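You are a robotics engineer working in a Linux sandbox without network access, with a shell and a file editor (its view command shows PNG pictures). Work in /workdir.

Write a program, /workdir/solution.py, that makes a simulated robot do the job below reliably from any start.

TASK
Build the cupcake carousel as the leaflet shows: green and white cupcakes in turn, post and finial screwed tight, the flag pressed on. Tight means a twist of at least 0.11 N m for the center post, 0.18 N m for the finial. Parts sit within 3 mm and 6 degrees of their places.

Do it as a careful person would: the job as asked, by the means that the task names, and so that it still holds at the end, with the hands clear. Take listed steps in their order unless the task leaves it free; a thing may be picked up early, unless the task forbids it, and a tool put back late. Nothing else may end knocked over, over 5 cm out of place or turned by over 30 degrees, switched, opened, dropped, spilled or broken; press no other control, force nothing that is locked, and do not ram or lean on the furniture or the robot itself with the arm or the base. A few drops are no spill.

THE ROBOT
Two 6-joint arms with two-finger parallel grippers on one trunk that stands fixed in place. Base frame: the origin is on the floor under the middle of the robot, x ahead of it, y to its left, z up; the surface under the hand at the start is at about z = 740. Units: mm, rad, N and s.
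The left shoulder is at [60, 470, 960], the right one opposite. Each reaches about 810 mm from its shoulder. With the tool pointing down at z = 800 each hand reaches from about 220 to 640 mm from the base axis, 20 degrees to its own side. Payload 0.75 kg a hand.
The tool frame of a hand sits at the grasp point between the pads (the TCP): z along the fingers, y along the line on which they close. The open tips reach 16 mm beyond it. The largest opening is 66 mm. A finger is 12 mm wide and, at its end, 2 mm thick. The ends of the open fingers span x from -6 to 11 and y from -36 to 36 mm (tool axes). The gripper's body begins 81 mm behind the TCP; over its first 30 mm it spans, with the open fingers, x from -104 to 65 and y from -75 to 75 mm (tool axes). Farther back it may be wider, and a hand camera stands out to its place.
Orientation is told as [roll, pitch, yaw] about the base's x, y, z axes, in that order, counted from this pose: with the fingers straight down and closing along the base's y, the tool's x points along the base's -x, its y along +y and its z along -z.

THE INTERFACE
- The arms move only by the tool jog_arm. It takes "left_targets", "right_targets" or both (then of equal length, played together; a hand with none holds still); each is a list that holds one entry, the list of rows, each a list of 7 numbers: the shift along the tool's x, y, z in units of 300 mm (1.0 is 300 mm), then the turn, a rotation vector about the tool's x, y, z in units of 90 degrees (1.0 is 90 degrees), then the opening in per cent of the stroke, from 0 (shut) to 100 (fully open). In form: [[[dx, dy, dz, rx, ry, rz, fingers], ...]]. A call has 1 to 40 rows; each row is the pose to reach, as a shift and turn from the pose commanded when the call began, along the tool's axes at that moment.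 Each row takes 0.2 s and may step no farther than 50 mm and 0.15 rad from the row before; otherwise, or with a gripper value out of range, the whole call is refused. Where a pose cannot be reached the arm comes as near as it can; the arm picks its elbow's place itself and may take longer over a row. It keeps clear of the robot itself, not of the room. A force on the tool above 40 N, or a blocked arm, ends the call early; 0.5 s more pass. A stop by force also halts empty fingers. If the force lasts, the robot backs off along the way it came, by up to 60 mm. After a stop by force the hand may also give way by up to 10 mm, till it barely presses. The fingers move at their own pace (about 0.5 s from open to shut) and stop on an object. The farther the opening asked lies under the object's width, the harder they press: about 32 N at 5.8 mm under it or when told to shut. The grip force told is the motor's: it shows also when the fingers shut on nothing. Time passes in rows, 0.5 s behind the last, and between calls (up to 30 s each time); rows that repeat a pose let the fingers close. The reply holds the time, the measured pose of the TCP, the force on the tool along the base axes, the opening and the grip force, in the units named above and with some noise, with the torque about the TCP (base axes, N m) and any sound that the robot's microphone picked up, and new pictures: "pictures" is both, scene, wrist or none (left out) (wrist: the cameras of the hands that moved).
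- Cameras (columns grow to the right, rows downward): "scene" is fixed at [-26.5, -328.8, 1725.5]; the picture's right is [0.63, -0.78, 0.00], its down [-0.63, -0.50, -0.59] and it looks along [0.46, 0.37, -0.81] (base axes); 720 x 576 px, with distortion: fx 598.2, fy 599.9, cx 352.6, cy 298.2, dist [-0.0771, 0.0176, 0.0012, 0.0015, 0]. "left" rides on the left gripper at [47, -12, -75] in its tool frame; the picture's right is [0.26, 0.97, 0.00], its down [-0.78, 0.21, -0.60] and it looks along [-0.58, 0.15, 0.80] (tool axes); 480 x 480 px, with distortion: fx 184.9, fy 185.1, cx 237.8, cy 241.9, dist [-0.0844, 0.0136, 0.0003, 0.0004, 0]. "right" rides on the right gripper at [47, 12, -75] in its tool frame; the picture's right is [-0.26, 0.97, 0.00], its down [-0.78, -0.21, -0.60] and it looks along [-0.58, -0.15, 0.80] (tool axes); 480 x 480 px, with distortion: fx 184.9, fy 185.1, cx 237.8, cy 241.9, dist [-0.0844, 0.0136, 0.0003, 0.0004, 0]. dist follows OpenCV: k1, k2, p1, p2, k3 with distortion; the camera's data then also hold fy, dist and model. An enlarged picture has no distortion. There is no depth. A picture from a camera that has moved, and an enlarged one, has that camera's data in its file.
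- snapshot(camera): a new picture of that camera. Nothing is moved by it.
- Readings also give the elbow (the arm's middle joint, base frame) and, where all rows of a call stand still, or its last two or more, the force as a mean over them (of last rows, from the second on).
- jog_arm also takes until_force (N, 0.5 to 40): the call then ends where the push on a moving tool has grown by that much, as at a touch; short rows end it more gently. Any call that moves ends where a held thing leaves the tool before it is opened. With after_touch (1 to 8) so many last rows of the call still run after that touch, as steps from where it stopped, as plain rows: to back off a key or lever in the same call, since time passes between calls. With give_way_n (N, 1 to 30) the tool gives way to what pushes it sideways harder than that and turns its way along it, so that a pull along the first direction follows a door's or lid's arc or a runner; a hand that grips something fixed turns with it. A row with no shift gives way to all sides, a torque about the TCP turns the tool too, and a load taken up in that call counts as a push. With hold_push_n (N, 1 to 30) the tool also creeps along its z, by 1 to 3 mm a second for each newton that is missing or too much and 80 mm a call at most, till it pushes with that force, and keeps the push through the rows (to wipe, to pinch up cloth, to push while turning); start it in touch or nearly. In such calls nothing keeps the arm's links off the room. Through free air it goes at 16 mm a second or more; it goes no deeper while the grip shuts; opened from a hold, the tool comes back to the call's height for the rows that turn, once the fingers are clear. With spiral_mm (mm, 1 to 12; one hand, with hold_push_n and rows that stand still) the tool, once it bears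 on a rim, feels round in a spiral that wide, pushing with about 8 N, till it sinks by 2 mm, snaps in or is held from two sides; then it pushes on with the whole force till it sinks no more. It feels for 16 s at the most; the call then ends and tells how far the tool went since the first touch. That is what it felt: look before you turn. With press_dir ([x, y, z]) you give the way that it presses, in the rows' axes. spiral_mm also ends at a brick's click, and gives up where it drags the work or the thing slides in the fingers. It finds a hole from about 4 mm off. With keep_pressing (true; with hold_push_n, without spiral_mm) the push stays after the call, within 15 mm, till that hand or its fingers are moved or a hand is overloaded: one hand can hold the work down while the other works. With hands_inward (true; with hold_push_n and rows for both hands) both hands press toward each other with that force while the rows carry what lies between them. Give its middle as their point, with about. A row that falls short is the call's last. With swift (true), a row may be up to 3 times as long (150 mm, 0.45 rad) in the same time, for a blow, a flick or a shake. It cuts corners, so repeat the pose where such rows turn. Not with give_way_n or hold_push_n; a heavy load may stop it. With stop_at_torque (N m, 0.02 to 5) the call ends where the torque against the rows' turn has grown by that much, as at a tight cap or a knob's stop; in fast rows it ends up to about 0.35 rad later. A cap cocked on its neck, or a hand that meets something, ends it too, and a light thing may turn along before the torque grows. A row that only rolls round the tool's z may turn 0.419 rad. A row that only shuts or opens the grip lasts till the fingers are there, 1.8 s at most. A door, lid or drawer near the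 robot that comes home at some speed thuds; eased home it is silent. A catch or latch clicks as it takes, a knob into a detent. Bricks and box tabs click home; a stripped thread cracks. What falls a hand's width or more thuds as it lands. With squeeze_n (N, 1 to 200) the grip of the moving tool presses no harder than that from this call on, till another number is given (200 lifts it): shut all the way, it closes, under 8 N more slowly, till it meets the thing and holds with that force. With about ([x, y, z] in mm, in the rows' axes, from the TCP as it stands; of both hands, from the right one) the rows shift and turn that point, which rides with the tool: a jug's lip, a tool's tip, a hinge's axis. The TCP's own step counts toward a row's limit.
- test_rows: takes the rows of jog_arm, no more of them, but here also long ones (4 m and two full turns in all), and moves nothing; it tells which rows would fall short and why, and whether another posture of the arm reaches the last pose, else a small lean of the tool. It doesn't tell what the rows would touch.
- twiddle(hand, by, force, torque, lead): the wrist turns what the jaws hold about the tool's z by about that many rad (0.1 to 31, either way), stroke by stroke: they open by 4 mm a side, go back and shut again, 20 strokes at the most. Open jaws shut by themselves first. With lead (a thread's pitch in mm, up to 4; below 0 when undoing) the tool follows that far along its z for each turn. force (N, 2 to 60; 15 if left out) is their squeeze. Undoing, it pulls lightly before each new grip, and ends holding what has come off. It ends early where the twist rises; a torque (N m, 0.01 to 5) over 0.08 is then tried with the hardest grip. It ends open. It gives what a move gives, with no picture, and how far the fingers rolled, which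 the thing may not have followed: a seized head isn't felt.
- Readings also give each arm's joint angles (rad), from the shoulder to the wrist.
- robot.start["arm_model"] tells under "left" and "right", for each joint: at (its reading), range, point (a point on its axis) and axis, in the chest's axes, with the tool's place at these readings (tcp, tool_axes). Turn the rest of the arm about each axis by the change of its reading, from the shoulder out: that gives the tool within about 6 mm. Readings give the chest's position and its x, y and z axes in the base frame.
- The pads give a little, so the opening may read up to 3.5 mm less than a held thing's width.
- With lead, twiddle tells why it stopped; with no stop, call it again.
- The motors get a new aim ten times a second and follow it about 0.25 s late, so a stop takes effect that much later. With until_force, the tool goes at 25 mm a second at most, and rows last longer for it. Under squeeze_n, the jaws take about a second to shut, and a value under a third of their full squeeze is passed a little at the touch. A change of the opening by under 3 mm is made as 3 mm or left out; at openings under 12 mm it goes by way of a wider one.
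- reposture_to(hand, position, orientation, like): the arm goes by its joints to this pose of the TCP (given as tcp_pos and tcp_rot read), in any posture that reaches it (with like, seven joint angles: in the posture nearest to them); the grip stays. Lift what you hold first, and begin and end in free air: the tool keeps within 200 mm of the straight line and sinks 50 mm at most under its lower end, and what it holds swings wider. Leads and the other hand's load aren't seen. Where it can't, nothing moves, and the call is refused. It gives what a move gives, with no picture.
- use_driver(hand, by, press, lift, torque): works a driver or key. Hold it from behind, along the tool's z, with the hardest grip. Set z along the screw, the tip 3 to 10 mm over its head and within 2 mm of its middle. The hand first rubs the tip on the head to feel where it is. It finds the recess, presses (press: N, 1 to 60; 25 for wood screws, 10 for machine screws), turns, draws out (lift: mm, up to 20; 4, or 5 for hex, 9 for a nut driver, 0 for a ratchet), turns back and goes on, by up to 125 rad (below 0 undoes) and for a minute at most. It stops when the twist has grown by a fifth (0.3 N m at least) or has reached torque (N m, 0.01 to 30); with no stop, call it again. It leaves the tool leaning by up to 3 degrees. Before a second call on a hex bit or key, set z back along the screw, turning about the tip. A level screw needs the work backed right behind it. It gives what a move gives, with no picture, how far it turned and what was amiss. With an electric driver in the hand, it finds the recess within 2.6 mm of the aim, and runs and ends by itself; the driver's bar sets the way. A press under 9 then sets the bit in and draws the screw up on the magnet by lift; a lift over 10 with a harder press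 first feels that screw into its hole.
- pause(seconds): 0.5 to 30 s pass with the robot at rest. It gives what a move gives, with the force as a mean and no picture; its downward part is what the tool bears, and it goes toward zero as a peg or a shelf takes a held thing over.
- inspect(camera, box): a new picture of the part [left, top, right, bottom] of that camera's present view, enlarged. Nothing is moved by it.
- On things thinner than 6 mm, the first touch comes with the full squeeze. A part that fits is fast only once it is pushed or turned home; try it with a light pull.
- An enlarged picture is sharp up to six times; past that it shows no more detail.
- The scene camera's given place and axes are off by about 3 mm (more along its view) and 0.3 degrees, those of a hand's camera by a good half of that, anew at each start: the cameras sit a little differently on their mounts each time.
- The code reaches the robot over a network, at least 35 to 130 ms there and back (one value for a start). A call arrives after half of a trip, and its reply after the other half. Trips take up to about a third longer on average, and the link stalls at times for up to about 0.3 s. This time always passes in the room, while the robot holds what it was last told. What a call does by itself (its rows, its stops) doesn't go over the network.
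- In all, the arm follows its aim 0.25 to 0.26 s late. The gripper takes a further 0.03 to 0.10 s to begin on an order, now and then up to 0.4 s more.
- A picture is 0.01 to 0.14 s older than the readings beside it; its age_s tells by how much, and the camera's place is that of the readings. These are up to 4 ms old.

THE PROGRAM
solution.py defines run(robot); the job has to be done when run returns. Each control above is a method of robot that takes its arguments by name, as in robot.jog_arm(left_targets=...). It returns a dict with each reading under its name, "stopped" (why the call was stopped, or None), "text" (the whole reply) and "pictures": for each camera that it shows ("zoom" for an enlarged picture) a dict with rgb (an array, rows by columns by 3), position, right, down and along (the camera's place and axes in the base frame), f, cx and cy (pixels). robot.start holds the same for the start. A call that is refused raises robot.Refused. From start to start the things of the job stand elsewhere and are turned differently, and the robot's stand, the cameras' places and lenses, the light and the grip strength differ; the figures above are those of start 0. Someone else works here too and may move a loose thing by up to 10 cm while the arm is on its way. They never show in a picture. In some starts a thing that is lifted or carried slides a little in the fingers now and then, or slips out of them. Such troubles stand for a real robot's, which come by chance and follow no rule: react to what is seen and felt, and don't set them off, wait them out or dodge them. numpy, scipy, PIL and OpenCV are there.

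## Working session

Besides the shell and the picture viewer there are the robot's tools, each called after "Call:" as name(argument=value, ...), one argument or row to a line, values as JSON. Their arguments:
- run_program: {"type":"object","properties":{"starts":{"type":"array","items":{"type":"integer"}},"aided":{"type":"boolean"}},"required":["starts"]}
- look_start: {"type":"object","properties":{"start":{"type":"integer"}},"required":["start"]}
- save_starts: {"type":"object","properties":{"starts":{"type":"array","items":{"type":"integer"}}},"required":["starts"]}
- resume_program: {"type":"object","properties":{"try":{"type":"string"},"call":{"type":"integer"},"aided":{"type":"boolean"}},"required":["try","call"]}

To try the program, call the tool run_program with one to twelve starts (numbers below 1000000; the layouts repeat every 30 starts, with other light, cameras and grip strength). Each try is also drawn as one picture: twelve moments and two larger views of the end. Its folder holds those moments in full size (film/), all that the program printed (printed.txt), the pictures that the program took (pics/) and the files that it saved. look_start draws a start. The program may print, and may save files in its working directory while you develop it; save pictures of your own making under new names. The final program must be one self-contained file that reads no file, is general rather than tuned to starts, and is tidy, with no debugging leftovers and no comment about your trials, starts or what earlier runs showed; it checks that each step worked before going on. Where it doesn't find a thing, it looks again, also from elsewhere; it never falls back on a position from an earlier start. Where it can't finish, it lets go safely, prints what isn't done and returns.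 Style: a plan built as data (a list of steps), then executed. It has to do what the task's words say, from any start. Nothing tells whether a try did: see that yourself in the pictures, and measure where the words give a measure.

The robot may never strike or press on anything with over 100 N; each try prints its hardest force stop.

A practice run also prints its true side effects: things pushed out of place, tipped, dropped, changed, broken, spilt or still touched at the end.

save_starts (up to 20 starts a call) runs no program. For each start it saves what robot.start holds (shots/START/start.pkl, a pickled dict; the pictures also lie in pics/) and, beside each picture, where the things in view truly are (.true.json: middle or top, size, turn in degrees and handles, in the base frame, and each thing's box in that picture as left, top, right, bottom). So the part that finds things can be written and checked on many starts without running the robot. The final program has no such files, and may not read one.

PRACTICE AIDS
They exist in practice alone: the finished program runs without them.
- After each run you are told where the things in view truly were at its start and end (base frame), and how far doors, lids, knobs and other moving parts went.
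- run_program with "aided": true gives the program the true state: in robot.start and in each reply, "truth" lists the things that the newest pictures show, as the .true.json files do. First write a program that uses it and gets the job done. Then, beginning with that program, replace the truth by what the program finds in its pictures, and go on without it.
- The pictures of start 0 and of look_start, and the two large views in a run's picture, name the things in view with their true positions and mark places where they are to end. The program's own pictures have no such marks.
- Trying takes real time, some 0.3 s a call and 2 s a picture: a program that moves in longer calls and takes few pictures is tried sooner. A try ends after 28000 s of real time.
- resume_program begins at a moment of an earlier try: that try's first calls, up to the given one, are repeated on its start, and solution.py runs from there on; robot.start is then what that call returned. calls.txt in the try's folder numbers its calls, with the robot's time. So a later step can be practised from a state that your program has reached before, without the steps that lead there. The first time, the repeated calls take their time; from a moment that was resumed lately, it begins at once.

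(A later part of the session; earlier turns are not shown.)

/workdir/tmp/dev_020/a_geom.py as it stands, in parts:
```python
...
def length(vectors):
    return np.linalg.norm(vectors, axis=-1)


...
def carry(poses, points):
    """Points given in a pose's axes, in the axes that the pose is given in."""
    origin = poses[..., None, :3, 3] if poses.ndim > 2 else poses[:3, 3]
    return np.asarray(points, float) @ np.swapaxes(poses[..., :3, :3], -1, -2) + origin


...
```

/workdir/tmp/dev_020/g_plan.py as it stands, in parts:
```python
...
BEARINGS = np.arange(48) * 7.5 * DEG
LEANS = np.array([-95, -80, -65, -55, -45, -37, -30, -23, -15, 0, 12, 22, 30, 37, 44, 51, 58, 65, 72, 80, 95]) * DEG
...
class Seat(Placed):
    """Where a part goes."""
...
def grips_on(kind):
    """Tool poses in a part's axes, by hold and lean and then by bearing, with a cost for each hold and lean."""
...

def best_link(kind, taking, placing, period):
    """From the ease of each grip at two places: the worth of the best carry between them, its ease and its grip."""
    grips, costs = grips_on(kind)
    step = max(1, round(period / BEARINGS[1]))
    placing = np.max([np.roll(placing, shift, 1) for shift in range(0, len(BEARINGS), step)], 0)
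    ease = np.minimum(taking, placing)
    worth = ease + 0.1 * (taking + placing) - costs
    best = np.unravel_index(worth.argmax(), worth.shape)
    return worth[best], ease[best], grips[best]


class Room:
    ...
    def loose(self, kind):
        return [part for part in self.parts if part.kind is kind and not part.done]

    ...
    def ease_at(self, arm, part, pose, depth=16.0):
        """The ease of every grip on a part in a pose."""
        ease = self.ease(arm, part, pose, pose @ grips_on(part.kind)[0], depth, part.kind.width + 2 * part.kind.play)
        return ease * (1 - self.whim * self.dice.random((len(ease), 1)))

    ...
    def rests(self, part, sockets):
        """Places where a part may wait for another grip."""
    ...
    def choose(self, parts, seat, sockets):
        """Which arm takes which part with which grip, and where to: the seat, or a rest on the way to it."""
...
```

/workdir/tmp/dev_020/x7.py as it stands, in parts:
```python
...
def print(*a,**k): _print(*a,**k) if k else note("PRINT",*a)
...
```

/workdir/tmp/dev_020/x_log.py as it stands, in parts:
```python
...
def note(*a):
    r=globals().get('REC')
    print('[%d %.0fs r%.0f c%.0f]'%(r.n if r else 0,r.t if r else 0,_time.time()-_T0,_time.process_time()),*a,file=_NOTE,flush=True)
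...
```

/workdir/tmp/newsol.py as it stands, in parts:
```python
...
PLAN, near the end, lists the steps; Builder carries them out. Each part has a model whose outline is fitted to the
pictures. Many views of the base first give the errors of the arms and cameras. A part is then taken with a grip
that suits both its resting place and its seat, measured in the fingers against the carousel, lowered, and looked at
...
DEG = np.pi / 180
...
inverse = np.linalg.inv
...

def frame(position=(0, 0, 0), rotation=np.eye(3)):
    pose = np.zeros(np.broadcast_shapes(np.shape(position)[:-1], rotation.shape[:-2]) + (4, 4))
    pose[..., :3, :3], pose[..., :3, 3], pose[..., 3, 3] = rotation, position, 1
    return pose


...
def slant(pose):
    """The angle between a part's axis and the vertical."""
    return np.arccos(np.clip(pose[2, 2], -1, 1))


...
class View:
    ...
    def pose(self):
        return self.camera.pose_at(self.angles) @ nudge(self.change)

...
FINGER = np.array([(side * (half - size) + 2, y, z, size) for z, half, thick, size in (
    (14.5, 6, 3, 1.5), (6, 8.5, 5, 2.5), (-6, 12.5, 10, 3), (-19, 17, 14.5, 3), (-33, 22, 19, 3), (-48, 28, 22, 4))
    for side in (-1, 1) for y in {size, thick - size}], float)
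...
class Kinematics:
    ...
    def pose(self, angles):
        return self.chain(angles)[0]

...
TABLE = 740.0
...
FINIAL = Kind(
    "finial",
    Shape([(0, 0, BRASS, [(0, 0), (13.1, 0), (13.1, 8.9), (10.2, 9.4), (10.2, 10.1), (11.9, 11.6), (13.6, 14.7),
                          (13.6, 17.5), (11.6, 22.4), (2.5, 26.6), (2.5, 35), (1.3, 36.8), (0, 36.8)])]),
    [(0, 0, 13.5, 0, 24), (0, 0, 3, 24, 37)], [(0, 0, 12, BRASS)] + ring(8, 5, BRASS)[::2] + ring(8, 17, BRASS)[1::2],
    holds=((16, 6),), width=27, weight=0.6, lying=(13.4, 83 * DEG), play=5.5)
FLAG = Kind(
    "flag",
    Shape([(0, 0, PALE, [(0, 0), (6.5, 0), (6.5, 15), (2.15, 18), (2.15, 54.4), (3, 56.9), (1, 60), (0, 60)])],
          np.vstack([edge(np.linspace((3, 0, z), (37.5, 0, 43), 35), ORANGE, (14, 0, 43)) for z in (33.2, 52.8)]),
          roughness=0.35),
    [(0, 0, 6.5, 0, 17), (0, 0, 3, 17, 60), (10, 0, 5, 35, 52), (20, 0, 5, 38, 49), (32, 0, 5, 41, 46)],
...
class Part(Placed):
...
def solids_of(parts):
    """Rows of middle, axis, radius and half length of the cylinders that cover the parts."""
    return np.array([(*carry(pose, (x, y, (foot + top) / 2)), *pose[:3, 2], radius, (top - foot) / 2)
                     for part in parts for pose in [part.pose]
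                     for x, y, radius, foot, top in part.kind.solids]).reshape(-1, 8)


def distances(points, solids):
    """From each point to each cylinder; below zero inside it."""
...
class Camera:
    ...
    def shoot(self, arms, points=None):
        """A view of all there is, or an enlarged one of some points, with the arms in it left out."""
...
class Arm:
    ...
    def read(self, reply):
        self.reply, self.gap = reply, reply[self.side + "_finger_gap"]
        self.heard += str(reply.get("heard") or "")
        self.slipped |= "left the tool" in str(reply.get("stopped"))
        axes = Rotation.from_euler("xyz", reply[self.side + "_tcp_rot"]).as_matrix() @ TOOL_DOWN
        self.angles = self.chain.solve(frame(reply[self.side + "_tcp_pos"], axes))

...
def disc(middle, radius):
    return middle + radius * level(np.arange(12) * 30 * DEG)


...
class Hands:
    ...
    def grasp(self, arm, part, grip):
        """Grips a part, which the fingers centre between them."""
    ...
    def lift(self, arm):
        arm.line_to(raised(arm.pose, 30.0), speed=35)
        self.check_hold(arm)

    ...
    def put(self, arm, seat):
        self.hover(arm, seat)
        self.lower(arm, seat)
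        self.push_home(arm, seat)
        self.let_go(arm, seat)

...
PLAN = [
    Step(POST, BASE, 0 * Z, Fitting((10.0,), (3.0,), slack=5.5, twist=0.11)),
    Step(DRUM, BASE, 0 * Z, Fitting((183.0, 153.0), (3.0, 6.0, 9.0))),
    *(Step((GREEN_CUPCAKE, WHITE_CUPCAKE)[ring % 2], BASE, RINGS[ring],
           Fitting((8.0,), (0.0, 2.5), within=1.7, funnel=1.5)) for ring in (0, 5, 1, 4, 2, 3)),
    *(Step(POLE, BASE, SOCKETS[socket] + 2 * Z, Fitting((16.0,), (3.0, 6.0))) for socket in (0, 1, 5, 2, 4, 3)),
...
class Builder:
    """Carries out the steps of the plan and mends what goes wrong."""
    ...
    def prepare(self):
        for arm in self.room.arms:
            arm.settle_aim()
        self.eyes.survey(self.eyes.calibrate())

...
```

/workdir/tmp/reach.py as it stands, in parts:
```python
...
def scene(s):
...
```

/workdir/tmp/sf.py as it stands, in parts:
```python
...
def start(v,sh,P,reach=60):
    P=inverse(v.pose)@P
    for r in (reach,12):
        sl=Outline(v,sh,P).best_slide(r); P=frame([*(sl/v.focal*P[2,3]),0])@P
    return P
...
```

View /workdir/tmp/a.jpg

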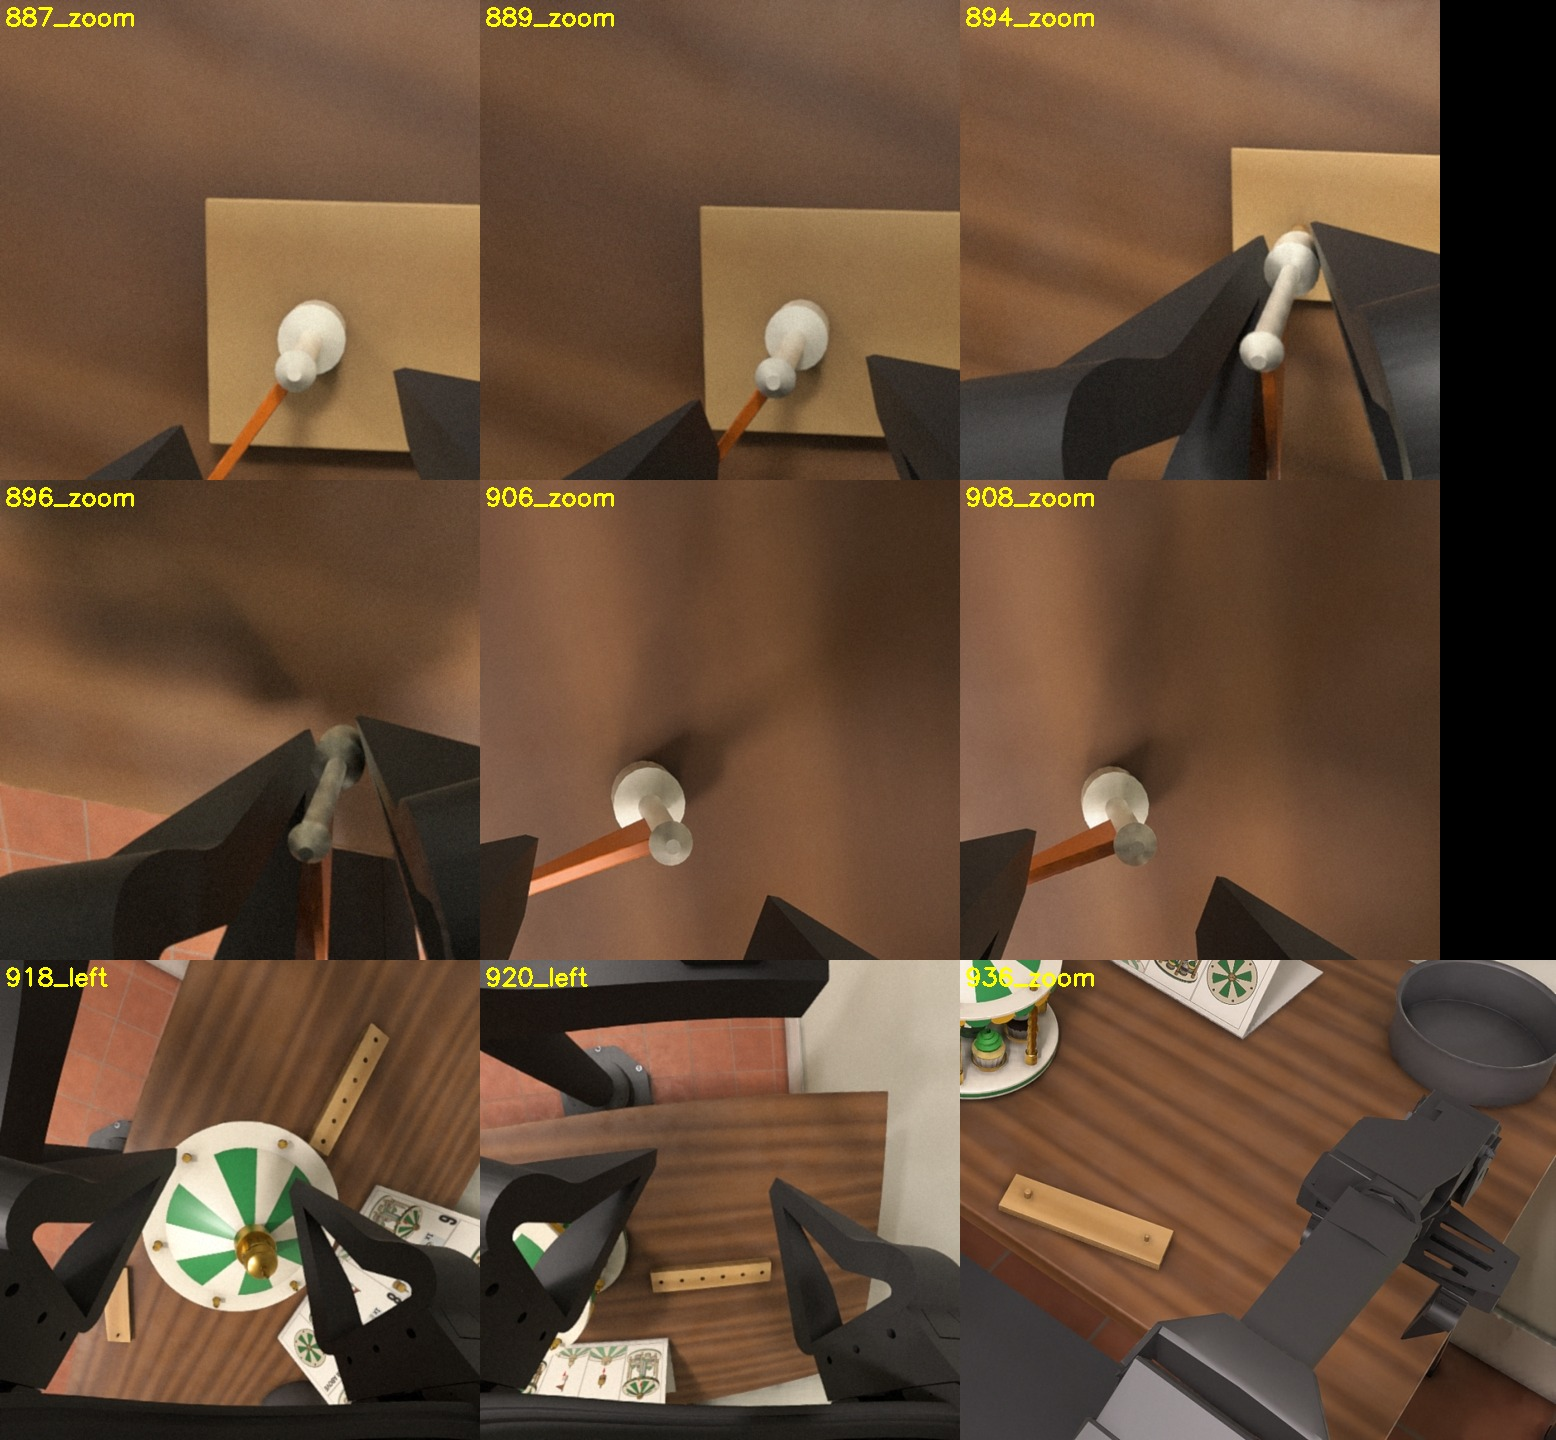

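```bash
cd /workdir; for d in runs/01[3-7]_*; do if [ -f $d/note.txt ]; then n=$(grep -cE "choose.*flag.* seat\[.* 74[0-9]\.\]\)" $d/note.txt); [ $n -gt 0 ] && { echo "== $d $n"; grep -E "choose.*flag|shut_on.* flag|PRINT.*flag|DROP flag" $d/note.txt | cut -c1-170 | head -12; }; fi; done; grep -h "calibrate" runs/01[5-7]_*/note.txt | sed 's/.*\] *\[/[/' | awk '{print $2,$3}' | sort | uniq -c | head -0
```

```text
== runs/015_start40 1
[826 1209s r1623 c107] choose [1] seat[495. 151. 962.] [6] -> (right flag T[ 2.1  0.3 19.7] lean-15 seat[320.  40. 740.]) 
[832 1221s r1633 c107] shut_on right flag -> None gap 11.8 force 28.9
[841 1240s r1655 c108] choose [1] seat[495. 151. 962.] [6] -> (left flag T[ 2.1  0.3 19.7] lean-15 seat[495. 151. 962.]) 
[851 1266s r1674 c109] shut_on left flag -> None gap 11.8 force 28.5
[882 1305s r1724 c112] shut_on left flag 4.30 -> None gap 2.8 force 28.9
```

```bash
cd /workdir/tmp; cat > pen.py <<'EOF'
from svlib import *
np.set_printoptions(precision=0,suppress=True,linewidth=250)
grips,costs=N.grips_on(N.FLAG)
pts=np.array([(x,0,z) for x in np.linspace(3,37.5,12) for z in np.linspace(33.2+(x-3)/34.5*9.8,52.8-(x-3)/34.5*9.8,5)])
for gap in (27,11):
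    f=N.FINGER+[0,gap/2,0,0]; f=np.vstack([f,f*[1,-1,1,1]])
    print('gap',gap,'bearing',N.BEARINGS[:25:2]/N.DEG)
    for row,lean in enumerate(np.tile(N.LEANS,2)):
        if 25*N.DEG<abs(lean)<75*N.DEG and row<21:
            P=N.carry(grips[row,:25:2],f[:,:3])
            d=(N.length(P[:,:,None]-pts).min(-1)-f[:,3]).min(-1)
            print(row,round(lean/N.DEG),d,'low %.1f'%(P[0,:,2]-f[:,3]).min())
EOF
python3 pen.py
```

```text
gap 27 bearing [  0.  15.  30.  45.  60.  75.  90. 105. 120. 135. 150. 165. 180.]
2 -65 [14.  6.  1. -1.  1.  6.  9. 11. 13. 15. 16. 17. 17.] low 5.5
3 -55 [14.  9.  4. -0. -2.  3.  6.  8. 11. 13. 14. 15. 16.] low 4.7
4 -45 [14. 11.  7.  3. -1. -1.  4.  6.  8. 11. 13. 14. 14.] low 4.1
5 -37 [14.  8.  8.  6.  2. -1.  0.  5.  7. 10. 12. 13. 14.] low 3.8
6 -30 [14.  5.  2.  7.  6.  2. -2.  1.  5.  8. 11. 13. 14.] low 3.6
12 30 [15. 14. 13. 11.  8.  4.  0. -1.  3.  7.  6.  6. 14.] low 1.6
13 37 [15. 14. 14. 12. 10.  8.  4. -2. -0.  4.  8. 11. 14.] low 1.4
14 44 [16. 15. 15. 13. 12.  9.  7.  1. -2.  2.  6. 10. 14.] low 1.3
15 51 [17. 16. 16. 15. 13. 11.  9.  4. -1. -1.  3.  8. 14.] low 1.4
16 58 [18. 17. 17. 16. 15. 13. 10.  7.  2. -0.  1.  7. 14.] low 1.5
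17 65 [19. 19. 18. 17. 16. 14. 12. 10.  5.  2. -2.  5. 14.] low 1.9
18 72 [21. 20. 19. 19. 18. 16. 14. 12.  9.  5.  0.  5. 14.] low 0.6
gap 11 bearing [  0.  15.  30.  45.  60.  75.  90. 105. 120. 135. 150. 165. 180.]
2 -65 [ 6.  0. -1. -1.  4.  6.  7.  8.  9. 10. 10. 11. 12.] low 5.5
3 -55 [ 6.  2. -2. -0. -0.  3.  4.  5.  6.  7.  8.  9.  9.] low 4.7
4 -45 [ 6.  3.  1. -2. -1.  0.  2.  3.  4.  5.  6.  7.  7.] low 4.1
5 -37 [ 6.  4.  3.  1. -2. -2.  1.  2.  3.  4.  5.  6.  6.] low 3.8
6 -30 [ 6.  1.  3.  3.  2. -0. -2. -1.  1.  3.  4.  5.  6.] low 3.6
12 30 [ 8.  7.  6.  5.  4.  3.  1. -1. -1.  1.  3.  4.  6.] low 1.6
13 37 [ 8.  8.  7.  7.  6.  5.  4. -1. -0. -0.  1.  4.  6.] low 1.4
14 44 [10.  9.  8.  8.  7.  6.  5.  2. -2. -2. -1.  3.  6.] low 1.3
15 51 [11. 11. 10.  9.  9.  8.  7.  6.  0. -0. -1.  2.  6.] low 1.4
16 58 [13. 12. 12. 11. 10. 10.  9.  8.  3. -0. -2.  0.  6.] low 1.5
17 65 [14. 14. 13. 13. 12. 11. 11. 10.  7.  2.  1. -3.  6.] low 1.9
18 72 [16. 16. 15. 15. 14. 13. 12. 11. 10.  6.  1. -2.  6.] low 0.6
```

```bash
cd /workdir; python3 - <<'EOF'
p='dev/g_plan.py'; s=open(p).read()
s=s.replace('''def best_link(kind,''','''def spare_pennant(grips):
    """Whether the fingers shut on the flag's sleeve, with these grips, without touching its pennant."""
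    finger = FINGER + [0, FLAG.width / 2, 0, 0]
    balls, pennant = np.vstack([finger, finger * [1, -1, 1, 1]]), solids_of([Part(FLAG, np.eye(4))])[2:]
    return (distances(carry(grips, balls[:, :3]), pennant).min(-1) > balls[:, 3]).all(-1)


def best_link(kind,''',1)
s=s.replace('''        ease = self.ease(arm, part, pose, pose @ grips_on(part.kind)[0], depth, part.kind.width + 2 * part.kind.play)
''','''        grips = grips_on(part.kind)[0]
        ease = self.ease(arm, part, pose, pose @ grips, depth, part.kind.width + 2 * part.kind.play)
        if part.kind is FLAG and slant(pose) < 0.3 and pose[2, 3] < TABLE + 5:  # off its peg, a touch may topple it
            ease[~spare_pennant(grips)] = -1
''',1)
open(p,'w').write(s)
EOF
cat > dev/x11.py <<'EOF'

# ---- dev only: practise passing the flag from hand to hand by way of the table
def _run(robot):
    r=np.random.default_rng(int(abs(robot.start['pictures']['scene']['position'][0])*100))
    b=Builder(robot); b.prepare(); room,hands,eyes=b.room,b.hands,b.eyes; base=eyes.base
    room.parts=[p for p in room.parts if p.kind is not FINIAL or True]
    room.fixtures=np.vstack([room.fixtures,solids_of([Part(s.kind,base.pose@frame(s.place)) for s in PLAN[:15]])])
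    seat=Seat(base.pose@frame(201*Z),None,PLAN[-1].fitting); flag=room.loose(FLAG)[0]; grips=grips_on(FLAG)[0]
    def tell(tag,g): note('PRINT',tag,'flag',flag.pose[:3,3].round(),'lean %.0f'%(np.arccos(-g[2,2])/DEG),'pennant off %.0f'%(np.arcsin(abs(g[0,1]))/DEG),'spared',spare_pennant(g))
    try:
        a,_,g,stop=room.choose([flag],seat,[]); tell('PEG '+a.side+(' direct' if stop is seat else ' relay'),g)
        hands.grasp(a,flag,g); hands.lift(a)
        rest=stop if stop is not seat else room.rests(flag,[])[0]
        for k in range(5):
            hands.put(a,rest); room.whim=0.12*(k%3)
            if k<3:
                a,_,g,stop=room.choose([flag],seat,[])
            else:
                ease,a=max(((room.ease(x,flag,flag.pose,flag.pose@grips,16,27),x) for x in room.arms[:1]),key=lambda p:p[0].max())
                ease[spare_pennant(grips)]=-1; ease[np.abs(np.tile(LEANS,2)+15*DEG)>0.01]=-1; ease[21:]=-1
                g=grips[np.unravel_index((ease.clip(-1,0.3)+0.1*np.abs(grips[...,0,1])).argmax(),ease.shape)]
            tell(('NEW %d '%k if k<3 else 'OLD %d '%k)+a.side+(' direct' if stop is seat else ' relay'),g)
            hands.grasp(a,flag,g); hands.lift(a); note('PRINT   taken, gap',a.gap)
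    except Trouble as e:
        note('PRINT   TROUBLE',e); eyes.scene.shoot(room.arms,disc(flag.middle,90))
_run11=run
def run(robot):
    _run11(robot); raise SystemError('practice harness, not a solution')
WATCH=480
EOF
./build.sh x_watch x_log x_hook x7 x11; cat dev/[a-w]_*.py > tmp/newsol.py; cd tmp; python3 - <<'EOF'
import newsol as N, numpy as np
m=N.spare_pennant(N.grips_on(N.FLAG)[0]); print(m.shape)
for l,row in zip(N.LEANS,m): print('%4.0f'%(l/N.DEG),''.join('#' if x else '.' for x in row))
print(N.spare_pennant(N.grips_on(N.FLAG)[0][8,0]))
EOF
```

```text
2321 solution.py
(42, 48)
 -95 ################################################
 -80 #...#########################################...
 -65 #........###############################........
 -55 ##.........###########################.........#
 -45 ##...........#######################...........#
 -37 ####............#################............###
 -30 #...##.............###########.............##...
 -23 #.....####............#####............####.....
 -15 #......######..........###..........######......
   0 ##.........#####........#........#####.........#
  12 ##............####......#......####............#
  22 #####.............###...#...###.............####
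  30 #########............#######............########
  37 ###########............###............##########
  44 #############..........###..........############
  51 ###############.........#.........##############
  58 ################.......###.......###############
  65 ##################......#......#################
  72 #####################...#...####################
  80 ################################################
  95 ################################################
True
```

```bash
cd /workdir; grep -n "marks" dev/b_vision.py | head -5; python3 - <<'EOF'
import re
p='dev/g_plan.py'; s=open(p).read()
a=s.index('    finger = FINGER + [0, FLAG.width'); b=s.index('\n\ndef best_link')
s=s[:a]+'''    x, y, z = np.moveaxis(carry(inverse(grips), FLAG.shape.marks[:, :3]), -1, 0)
    breadth = np.interp(-z, -FINGER[:, 2], np.abs(FINGER[:, 0] - 2) + FINGER[:, 3])
    return ((np.abs(y) < FLAG.width / 2 - 1) | (np.abs(x - 2) > breadth + 1.5)).all(-1)
'''+s[b:]
open(p,'w').write(s)
p='dev/x11.py'; s=open(p).read()
s=s.replace("(ease.clip(-1,0.3)+0.1*np.abs(grips[...,0,1]))","(ease.clip(-1,0.3)-0.2*np.abs(np.abs(grips[...,0,1])-0.79))")
open(p,'w').write(s)
EOF
./build.sh x_watch x_log x_hook x7 x11; cat dev/[a-w]_*.py > tmp/newsol.py; cd tmp; python3 - <<'EOF'
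import newsol as N, numpy as np
m=N.spare_pennant(N.grips_on(N.FLAG)[0]); print(m.shape)
for l,row in zip(N.LEANS,m): print('%4.0f'%(l/N.DEG),''.join('#' if x else '.' for x in row))
print(N.spare_pennant(N.grips_on(N.FLAG)[0][8,0]))
EOF
```

```text
9:    """Turned pieces (x, y, material, [(radius, height), ...]) and marks drawn on them, true to so many mm."""
11:    def __init__(self, pieces, marks=np.zeros((0, 10)), roughness=0.25):
21:        self.faces, self.rims, self.marks, self.roughness = np.array(faces), np.array(rims), marks, roughness
56:        rows = [self.marks[::max(1, int(spacing * length(eye)))]]
2321 solution.py
(42, 48)
 -95 ################################################
 -80 ##..#########################################..#
 -65 ##.......###############################.......#
 -55 ##.........###########################.........#
 -45 ##............#####################............#
 -37 ##...............###############...............#
 -30 ##.................###########.................#
 -23 ##..................#########..................#
 -15 ##...................#######...................#
   0 ###....................###....................##
  12 ####...................###...................###
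  22 #######................###................######
  30 #########..............###..............########
  37 ############...........###...........###########
  44 ##############.........###.........#############
  51 ###############........###........##############
  58 ################.......###.......###############
  65 #################......###......################
  72 ####################...###...###################
  80 ################################################
  95 ################################################
True
```

Call:
run_program(
  starts=[190,40,70,100,160,150],
  aided=true,
)

```text
start 190: the program crashed; ended at 198 s after 126 calls; force stops 0; side effects: none; picture: runs/021_start190/film.png
truly, at the start (base frame, mm): mirror drum middle [362.0, -303.0, 800.0], turned 95.0 degrees; mini cupcake middle [714.0, 347.0, 766.0], turned 82.0 degrees; mini cupcake middle [431.0, 306.0, 766.0], turned 18.0 degrees; mini cupcake middle [456.0, 527.0, 766.0], turned -52.0 degrees; mini cupcake middle [415.0, 604.0, 766.0], turned 146.0 degrees; mini cupcake middle [735.0, 426.0, 766.0], turned -127.0 degrees; mini cupcake middle [508.0, 370.0, 766.0], turned -18.0 degrees; twisted pole middle [613.0, 514.0, 810.0], turned -94.0 degrees; twisted pole middle [611.0, 474.0, 810.0], turned -94.0 degrees; twisted pole middle [608.0, 434.0, 810.0], turned -94.0 degrees; twisted pole middle [605.0, 394.0, 810.0], turned -94.0 degrees; twisted pole middle [603.0, 354.0, 810.0], turned -94.0 degrees; twisted pole middle [600.0, 314.0, 810.0], turned -94.0 degrees; striped canopy middle [558.0, -216.0, 774.0], turned 82.0 degrees; center post middle [331.0, -72.0, 842.0], turned -75.0 degrees; finial middle [310.0, 53.0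, 754.0], turned -111.0 degrees
truly, at the end (base frame, mm): mirror drum middle [362.0, -303.0, 800.0], turned 95.0 degrees; mini cupcake middle [714.0, 347.0, 766.0], turned 82.0 degrees; mini cupcake middle [431.0, 306.0, 766.0], turned 18.0 degrees; mini cupcake middle [456.0, 527.0, 766.0], turned -52.0 degrees; mini cupcake middle [415.0, 604.0, 766.0], turned 146.0 degrees; mini cupcake middle [735.0, 426.0, 766.0], turned -127.0 degrees; mini cupcake middle [508.0, 370.0, 766.0], turned -18.0 degrees; twisted pole middle [613.0, 514.0, 810.0], turned -94.0 degrees; twisted pole middle [611.0, 474.0, 810.0], turned -94.0 degrees; twisted pole middle [608.0, 434.0, 810.0], turned -94.0 degrees; twisted pole middle [605.0, 394.0, 810.0], turned -94.0 degrees; twisted pole middle [603.0, 354.0, 810.0], turned -94.0 degrees; twisted pole middle [600.0, 314.0, 810.0], turned -94.0 degrees; striped canopy middle [558.0, -216.0, 774.0], turned 82.0 degrees; center post middle [331.0, -72.0, 842.0], turned -74.0 degrees; finial middle [310.0, 53.0, 754.0], turned -111.0 degrees
steps done 0 t 197.3
Traceback (most recent call last):
  File "solution.py", line 2320, in run
    _run11(robot); raise SystemError('practice harness, not a solution')
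                   ^^^^^^^^^^^^^^^^^^^^^^^^^^^^^^^^^^^^^^^^^^^^^^^^^^^^^
SystemError: practice harness, not a solution

start 40: the program crashed; ended at 101 s after 64 calls; force stops 0; side effects: none; picture: runs/021_start40/film.png
truly, at the start (base frame, mm): mirror drum middle [362.0, -303.0, 800.0], turned 95.0 degrees; mini cupcake middle [714.0, 347.0, 766.0], turned 82.0 degrees; mini cupcake middle [430.0, 306.0, 766.0], turned 18.0 degrees; mini cupcake middle [456.0, 527.0, 766.0], turned -52.0 degrees; mini cupcake middle [415.0, 604.0, 766.0], turned 146.0 degrees; mini cupcake middle [735.0, 426.0, 766.0], turned -127.0 degrees; mini cupcake middle [508.0, 370.0, 766.0], turned -17.0 degrees; twisted pole middle [613.0, 514.0, 810.0], turned -94.0 degrees; twisted pole middle [611.0, 474.0, 810.0], turned -94.0 degrees; twisted pole middle [608.0, 434.0, 810.0], turned -94.0 degrees; twisted pole middle [605.0, 394.0, 810.0], turned -94.0 degrees; twisted pole middle [603.0, 354.0, 810.0], turned -94.0 degrees; twisted pole middle [600.0, 314.0, 810.0], turned -94.0 degrees; striped canopy middle [558.0, -216.0, 774.0], turned 82.0 degrees; center post middle [331.0, -72.0, 842.0], turned -75.0 degrees; finial middle [310.0, 53.0, 754.0], turned -111.0 degrees
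truly, at the end (base frame, mm): mirror drum middle [362.0, -303.0, 800.0], turned 95.0 degrees; mini cupcake middle [714.0, 347.0, 766.0], turned 82.0 degrees; mini cupcake middle [430.0, 306.0, 766.0], turned 18.0 degrees; mini cupcake middle [456.0, 527.0, 766.0], turned -52.0 degrees; mini cupcake middle [415.0, 604.0, 766.0], turned 146.0 degrees; mini cupcake middle [735.0, 426.0, 766.0], turned -127.0 degrees; mini cupcake middle [508.0, 370.0, 766.0], turned -17.0 degrees; twisted pole middle [613.0, 514.0, 810.0], turned -94.0 degrees; twisted pole middle [611.0, 474.0, 810.0], turned -94.0 degrees; twisted pole middle [608.0, 434.0, 810.0], turned -94.0 degrees; twisted pole middle [605.0, 394.0, 810.0], turned -94.0 degrees; twisted pole middle [603.0, 354.0, 810.0], turned -94.0 degrees; twisted pole middle [600.0, 314.0, 810.0], turned -94.0 degrees; striped canopy middle [558.0, -216.0, 774.0], turned 82.0 degrees; center post middle [331.0, -72.0, 842.0], turned -75.0 degrees; finial middle [310.0, 53.0, 754.0], turned -111.0 degrees
steps done 0 t 101.0
Traceback (most recent call last):
  File "solution.py", line 2320, in run
    _run11(robot); raise SystemError('practice harness, not a solution')
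                   ^^^^^^^^^^^^^^^^^^^^^^^^^^^^^^^^^^^^^^^^^^^^^^^^^^^^^
SystemError: practice harness, not a solution

start 70: the program crashed; ended at 194 s after 115 calls; force stops 0; side effects: cc flag on the floor; picture: runs/021_start70/film.png
truly, at the start (base frame, mm): mirror drum middle [362.0, -303.0, 800.0], turned 95.0 degrees; mini cupcake middle [714.0, 347.0, 766.0], turned 82.0 degrees; mini cupcake middle [431.0, 306.0, 766.0], turned 18.0 degrees; mini cupcake middle [456.0, 527.0, 766.0], turned -52.0 degrees; mini cupcake middle [415.0, 604.0, 766.0], turned 146.0 degrees; mini cupcake middle [735.0, 426.0, 766.0], turned -127.0 degrees; mini cupcake middle [508.0, 370.0, 766.0], turned -18.0 degrees; twisted pole middle [613.0, 514.0, 810.0], turned -94.0 degrees; twisted pole middle [611.0, 474.0, 810.0], turned -94.0 degrees; twisted pole middle [608.0, 434.0, 810.0], turned -94.0 degrees; twisted pole middle [605.0, 394.0, 810.0], turned -94.0 degrees; twisted pole middle [603.0, 354.0, 810.0], turned -94.0 degrees; twisted pole middle [600.0, 314.0, 810.0], turned -94.0 degrees; striped canopy middle [558.0, -216.0, 774.0], turned 82.0 degrees; center post middle [331.0, -72.0, 842.0], turned -75.0 degrees; finial middle [310.0, 53.0, 754.0], turned -111.0 degrees
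truly, at the end (base frame, mm): mirror drum middle [362.0, -303.0, 800.0], turned 95.0 degrees; mini cupcake middle [714.0, 347.0, 766.0], turned 82.0 degrees; mini cupcake middle [431.0, 306.0, 766.0], turned 18.0 degrees; mini cupcake middle [456.0, 527.0, 766.0], turned -52.0 degrees; mini cupcake middle [415.0, 604.0, 766.0], turned 146.0 degrees; mini cupcake middle [735.0, 426.0, 766.0], turned -127.0 degrees; mini cupcake middle [508.0, 370.0, 766.0], turned -18.0 degrees; twisted pole middle [613.0, 514.0, 810.0], turned -94.0 degrees; twisted pole middle [611.0, 474.0, 810.0], turned -94.0 degrees; twisted pole middle [608.0, 434.0, 810.0], turned -94.0 degrees; twisted pole middle [605.0, 394.0, 810.0], turned -94.0 degrees; twisted pole middle [603.0, 354.0, 810.0], turned -94.0 degrees; twisted pole middle [600.0, 314.0, 810.0], turned -94.0 degrees; striped canopy middle [558.0, -216.0, 774.0], turned 82.0 degrees; center post middle [331.0, -72.0, 842.0], turned -75.0 degrees; finial middle [310.0, 53.0, 754.0], turned -111.0 degrees
steps done 0 t 193.9
Traceback (most recent call last):
  File "solution.py", line 2320, in run
    _run11(robot); raise SystemError('practice harness, not a solution')
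                   ^^^^^^^^^^^^^^^^^^^^^^^^^^^^^^^^^^^^^^^^^^^^^^^^^^^^^
SystemError: practice harness, not a solution

start 100: the program crashed; ended at 109 s after 66 calls; force stops 0; side effects: cc post is still touched; picture: runs/021_start100/film.png
truly, at the start (base frame, mm): mirror drum middle [362.0, -303.0, 800.0], turned 95.0 degrees; mini cupcake middle [714.0, 347.0, 766.0], turned 82.0 degrees; mini cupcake middle [431.0, 306.0, 766.0], turned 18.0 degrees; mini cupcake middle [456.0, 527.0, 766.0], turned -52.0 degrees; mini cupcake middle [415.0, 604.0, 766.0], turned 146.0 degrees; mini cupcake middle [735.0, 426.0, 766.0], turned -127.0 degrees; mini cupcake middle [508.0, 370.0, 766.0], turned -18.0 degrees; twisted pole middle [613.0, 514.0, 810.0], turned -94.0 degrees; twisted pole middle [611.0, 474.0, 810.0], turned -94.0 degrees; twisted pole middle [608.0, 434.0, 810.0], turned -94.0 degrees; twisted pole middle [605.0, 394.0, 810.0], turned -94.0 degrees; twisted pole middle [603.0, 354.0, 810.0], turned -94.0 degrees; twisted pole middle [600.0, 314.0, 810.0], turned -94.0 degrees; striped canopy middle [558.0, -216.0, 774.0], turned 82.0 degrees; center post middle [331.0, -72.0, 842.0], turned -75.0 degrees; finial middle [310.0, 53.0, 754.0], turned -111.0 degrees
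truly, at the end (base frame, mm): mirror drum middle [362.0, -303.0, 800.0], turned 95.0 degrees; mini cupcake middle [714.0, 347.0, 766.0], turned 82.0 degrees; mini cupcake middle [431.0, 306.0, 766.0], turned 18.0 degrees; mini cupcake middle [456.0, 527.0, 766.0], turned -52.0 degrees; mini cupcake middle [415.0, 604.0, 766.0], turned 146.0 degrees; mini cupcake middle [735.0, 426.0, 766.0], turned -127.0 degrees; mini cupcake middle [508.0, 370.0, 766.0], turned -18.0 degrees; twisted pole middle [613.0, 514.0, 810.0], turned -94.0 degrees; twisted pole middle [611.0, 474.0, 810.0], turned -94.0 degrees; twisted pole middle [608.0, 434.0, 810.0], turned -94.0 degrees; twisted pole middle [605.0, 394.0, 810.0], turned -94.0 degrees; twisted pole middle [603.0, 354.0, 810.0], turned -94.0 degrees; twisted pole middle [600.0, 314.0, 810.0], turned -94.0 degrees; striped canopy middle [558.0, -216.0, 774.0], turned 82.0 degrees; center post middle [331.0, -71.0, 842.0], turned -75.0 degrees; finial middle [310.0, 53.0, 754.0], turned -111.0 degrees
steps done 0 t 109.0
Traceback (most recent call last):
  File "solution.py", line 2320, in run
    _run11(robot); raise SystemError('practice harness, not a solution')
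                   ^^^^^^^^^^^^^^^^^^^^^^^^^^^^^^^^^^^^^^^^^^^^^^^^^^^^^
SystemError: practice harness, not a solution

start 160: the program crashed; ended at 112 s after 66 calls; force stops 0; side effects: none; picture: runs/021_start160/film.png
truly, at the start (base frame, mm): mirror drum middle [362.0, -303.0, 800.0], turned 95.0 degrees; mini cupcake middle [714.0, 347.0, 766.0], turned 82.0 degrees; mini cupcake middle [431.0, 306.0, 766.0], turned 18.0 degrees; mini cupcake middle [456.0, 527.0, 766.0], turned -52.0 degrees; mini cupcake middle [415.0, 604.0, 766.0], turned 146.0 degrees; mini cupcake middle [735.0, 426.0, 766.0], turned -127.0 degrees; mini cupcake middle [508.0, 370.0, 766.0], turned -18.0 degrees; twisted pole middle [613.0, 514.0, 810.0], turned -94.0 degrees; twisted pole middle [611.0, 474.0, 810.0], turned -94.0 degrees; twisted pole middle [608.0, 434.0, 810.0], turned -94.0 degrees; twisted pole middle [605.0, 394.0, 810.0], turned -94.0 degrees; twisted pole middle [603.0, 354.0, 810.0], turned -94.0 degrees; twisted pole middle [600.0, 314.0, 810.0], turned -94.0 degrees; striped canopy middle [558.0, -216.0, 774.0], turned 82.0 degrees; center post middle [331.0, -72.0, 842.0], turned -75.0 degrees; finial middle [310.0, 53.0, 754.0], turned -111.0 degrees
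truly, at the end (base frame, mm): mirror drum middle [362.0, -303.0, 800.0], turned 95.0 degrees; mini cupcake middle [714.0, 347.0, 766.0], turned 82.0 degrees; mini cupcake middle [431.0, 306.0, 766.0], turned 18.0 degrees; mini cupcake middle [456.0, 527.0, 766.0], turned -52.0 degrees; mini cupcake middle [415.0, 604.0, 766.0], turned 146.0 degrees; mini cupcake middle [735.0, 426.0, 766.0], turned -127.0 degrees; mini cupcake middle [508.0, 370.0, 766.0], turned -18.0 degrees; twisted pole middle [613.0, 514.0, 810.0], turned -94.0 degrees; twisted pole middle [611.0, 474.0, 810.0], turned -94.0 degrees; twisted pole middle [608.0, 434.0, 810.0], turned -94.0 degrees; twisted pole middle [605.0, 394.0, 810.0], turned -94.0 degrees; twisted pole middle [603.0, 354.0, 810.0], turned -94.0 degrees; twisted pole middle [600.0, 314.0, 810.0], turned -94.0 degrees; striped canopy middle [558.0, -216.0, 774.0], turned 82.0 degrees; center post middle [331.0, -72.0, 842.0], turned -75.0 degrees; finial middle [310.0, 53.0, 754.0], turned -111.0 degrees
steps done 0 t 111.5
Traceback (most recent call last):
  File "solution.py", line 2320, in run
    _run11(robot); raise SystemError('practice harness, not a solution')
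                   ^^^^^^^^^^^^^^^^^^^^^^^^^^^^^^^^^^^^^^^^^^^^^^^^^^^^^
SystemError: practice harness, not a solution

start 150: the program crashed; ended at 239 s after 148 calls; force stops 0; side effects: cc stand on the floor; picture: runs/021_start150/film.png
truly, at the start (base frame, mm): mirror drum middle [402.0, -385.0, 800.0], turned -19.0 degrees; mini cupcake middle [293.0, 491.0, 766.0], turned -105.0 degrees; mini cupcake middle [458.0, 324.0, 766.0], turned -32.0 degrees; mini cupcake middle [473.0, 415.0, 766.0], turned -27.0 degrees; mini cupcake middle [321.0, 328.0, 766.0], turned -22.0 degrees; mini cupcake middle [397.0, 608.0, 766.0], turned 66.0 degrees; mini cupcake middle [640.0, 635.0, 766.0], turned 119.0 degrees; twisted pole middle [572.0, 512.0, 810.0], turned -84.0 degrees; twisted pole middle [577.0, 472.0, 810.0], turned -84.0 degrees; twisted pole middle [581.0, 432.0, 810.0], turned -84.0 degrees; twisted pole middle [585.0, 392.0, 810.0], turned -84.0 degrees; twisted pole middle [590.0, 353.0, 810.0], turned -84.0 degrees; twisted pole middle [594.0, 313.0, 810.0], turned -84.0 degrees; striped canopy middle [571.0, -174.0, 774.0], turned 178.0 degrees; center post middle [284.0, -45.0, 842.0], turned -75.0 degrees; finial middle [291.0, 9.0, 754.0], turned 171.0 degrees
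truly, at the end (base frame, mm): mirror drum middle [402.0, -385.0, 800.0], turned -19.0 degrees; mini cupcake middle [293.0, 491.0, 766.0], turned -105.0 degrees; mini cupcake middle [458.0, 324.0, 766.0], turned -32.0 degrees; mini cupcake middle [473.0, 415.0, 766.0], turned -27.0 degrees; mini cupcake middle [321.0, 328.0, 766.0], turned -22.0 degrees; mini cupcake middle [397.0, 608.0, 766.0], turned 66.0 degrees; mini cupcake middle [640.0, 635.0, 766.0], turned 119.0 degrees; twisted pole middle [572.0, 512.0, 810.0], turned -84.0 degrees; twisted pole middle [577.0, 472.0, 810.0], turned -84.0 degrees; twisted pole middle [581.0, 432.0, 810.0], turned -84.0 degrees; twisted pole middle [585.0, 392.0, 810.0], turned -84.0 degrees; twisted pole middle [590.0, 353.0, 810.0], turned -84.0 degrees; twisted pole middle [594.0, 313.0, 810.0], turned -84.0 degrees; striped canopy middle [571.0, -174.0, 774.0], turned 178.0 degrees; center post middle [263.0, -39.0, 750.0], turned -66.0 degrees; finial middle [291.0, 9.0, 754.0], turned 171.0 degrees
steps done 0 t 238.9
Traceback (most recent call last):
  File "solution.py", line 2320, in run
    _run11(robot); raise SystemError('practice harness, not a solution')
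                   ^^^^^^^^^^^^^^^^^^^^^^^^^^^^^^^^^^^^^^^^^^^^^^^^^^^^^
SystemError: practice harness, not a solution
```

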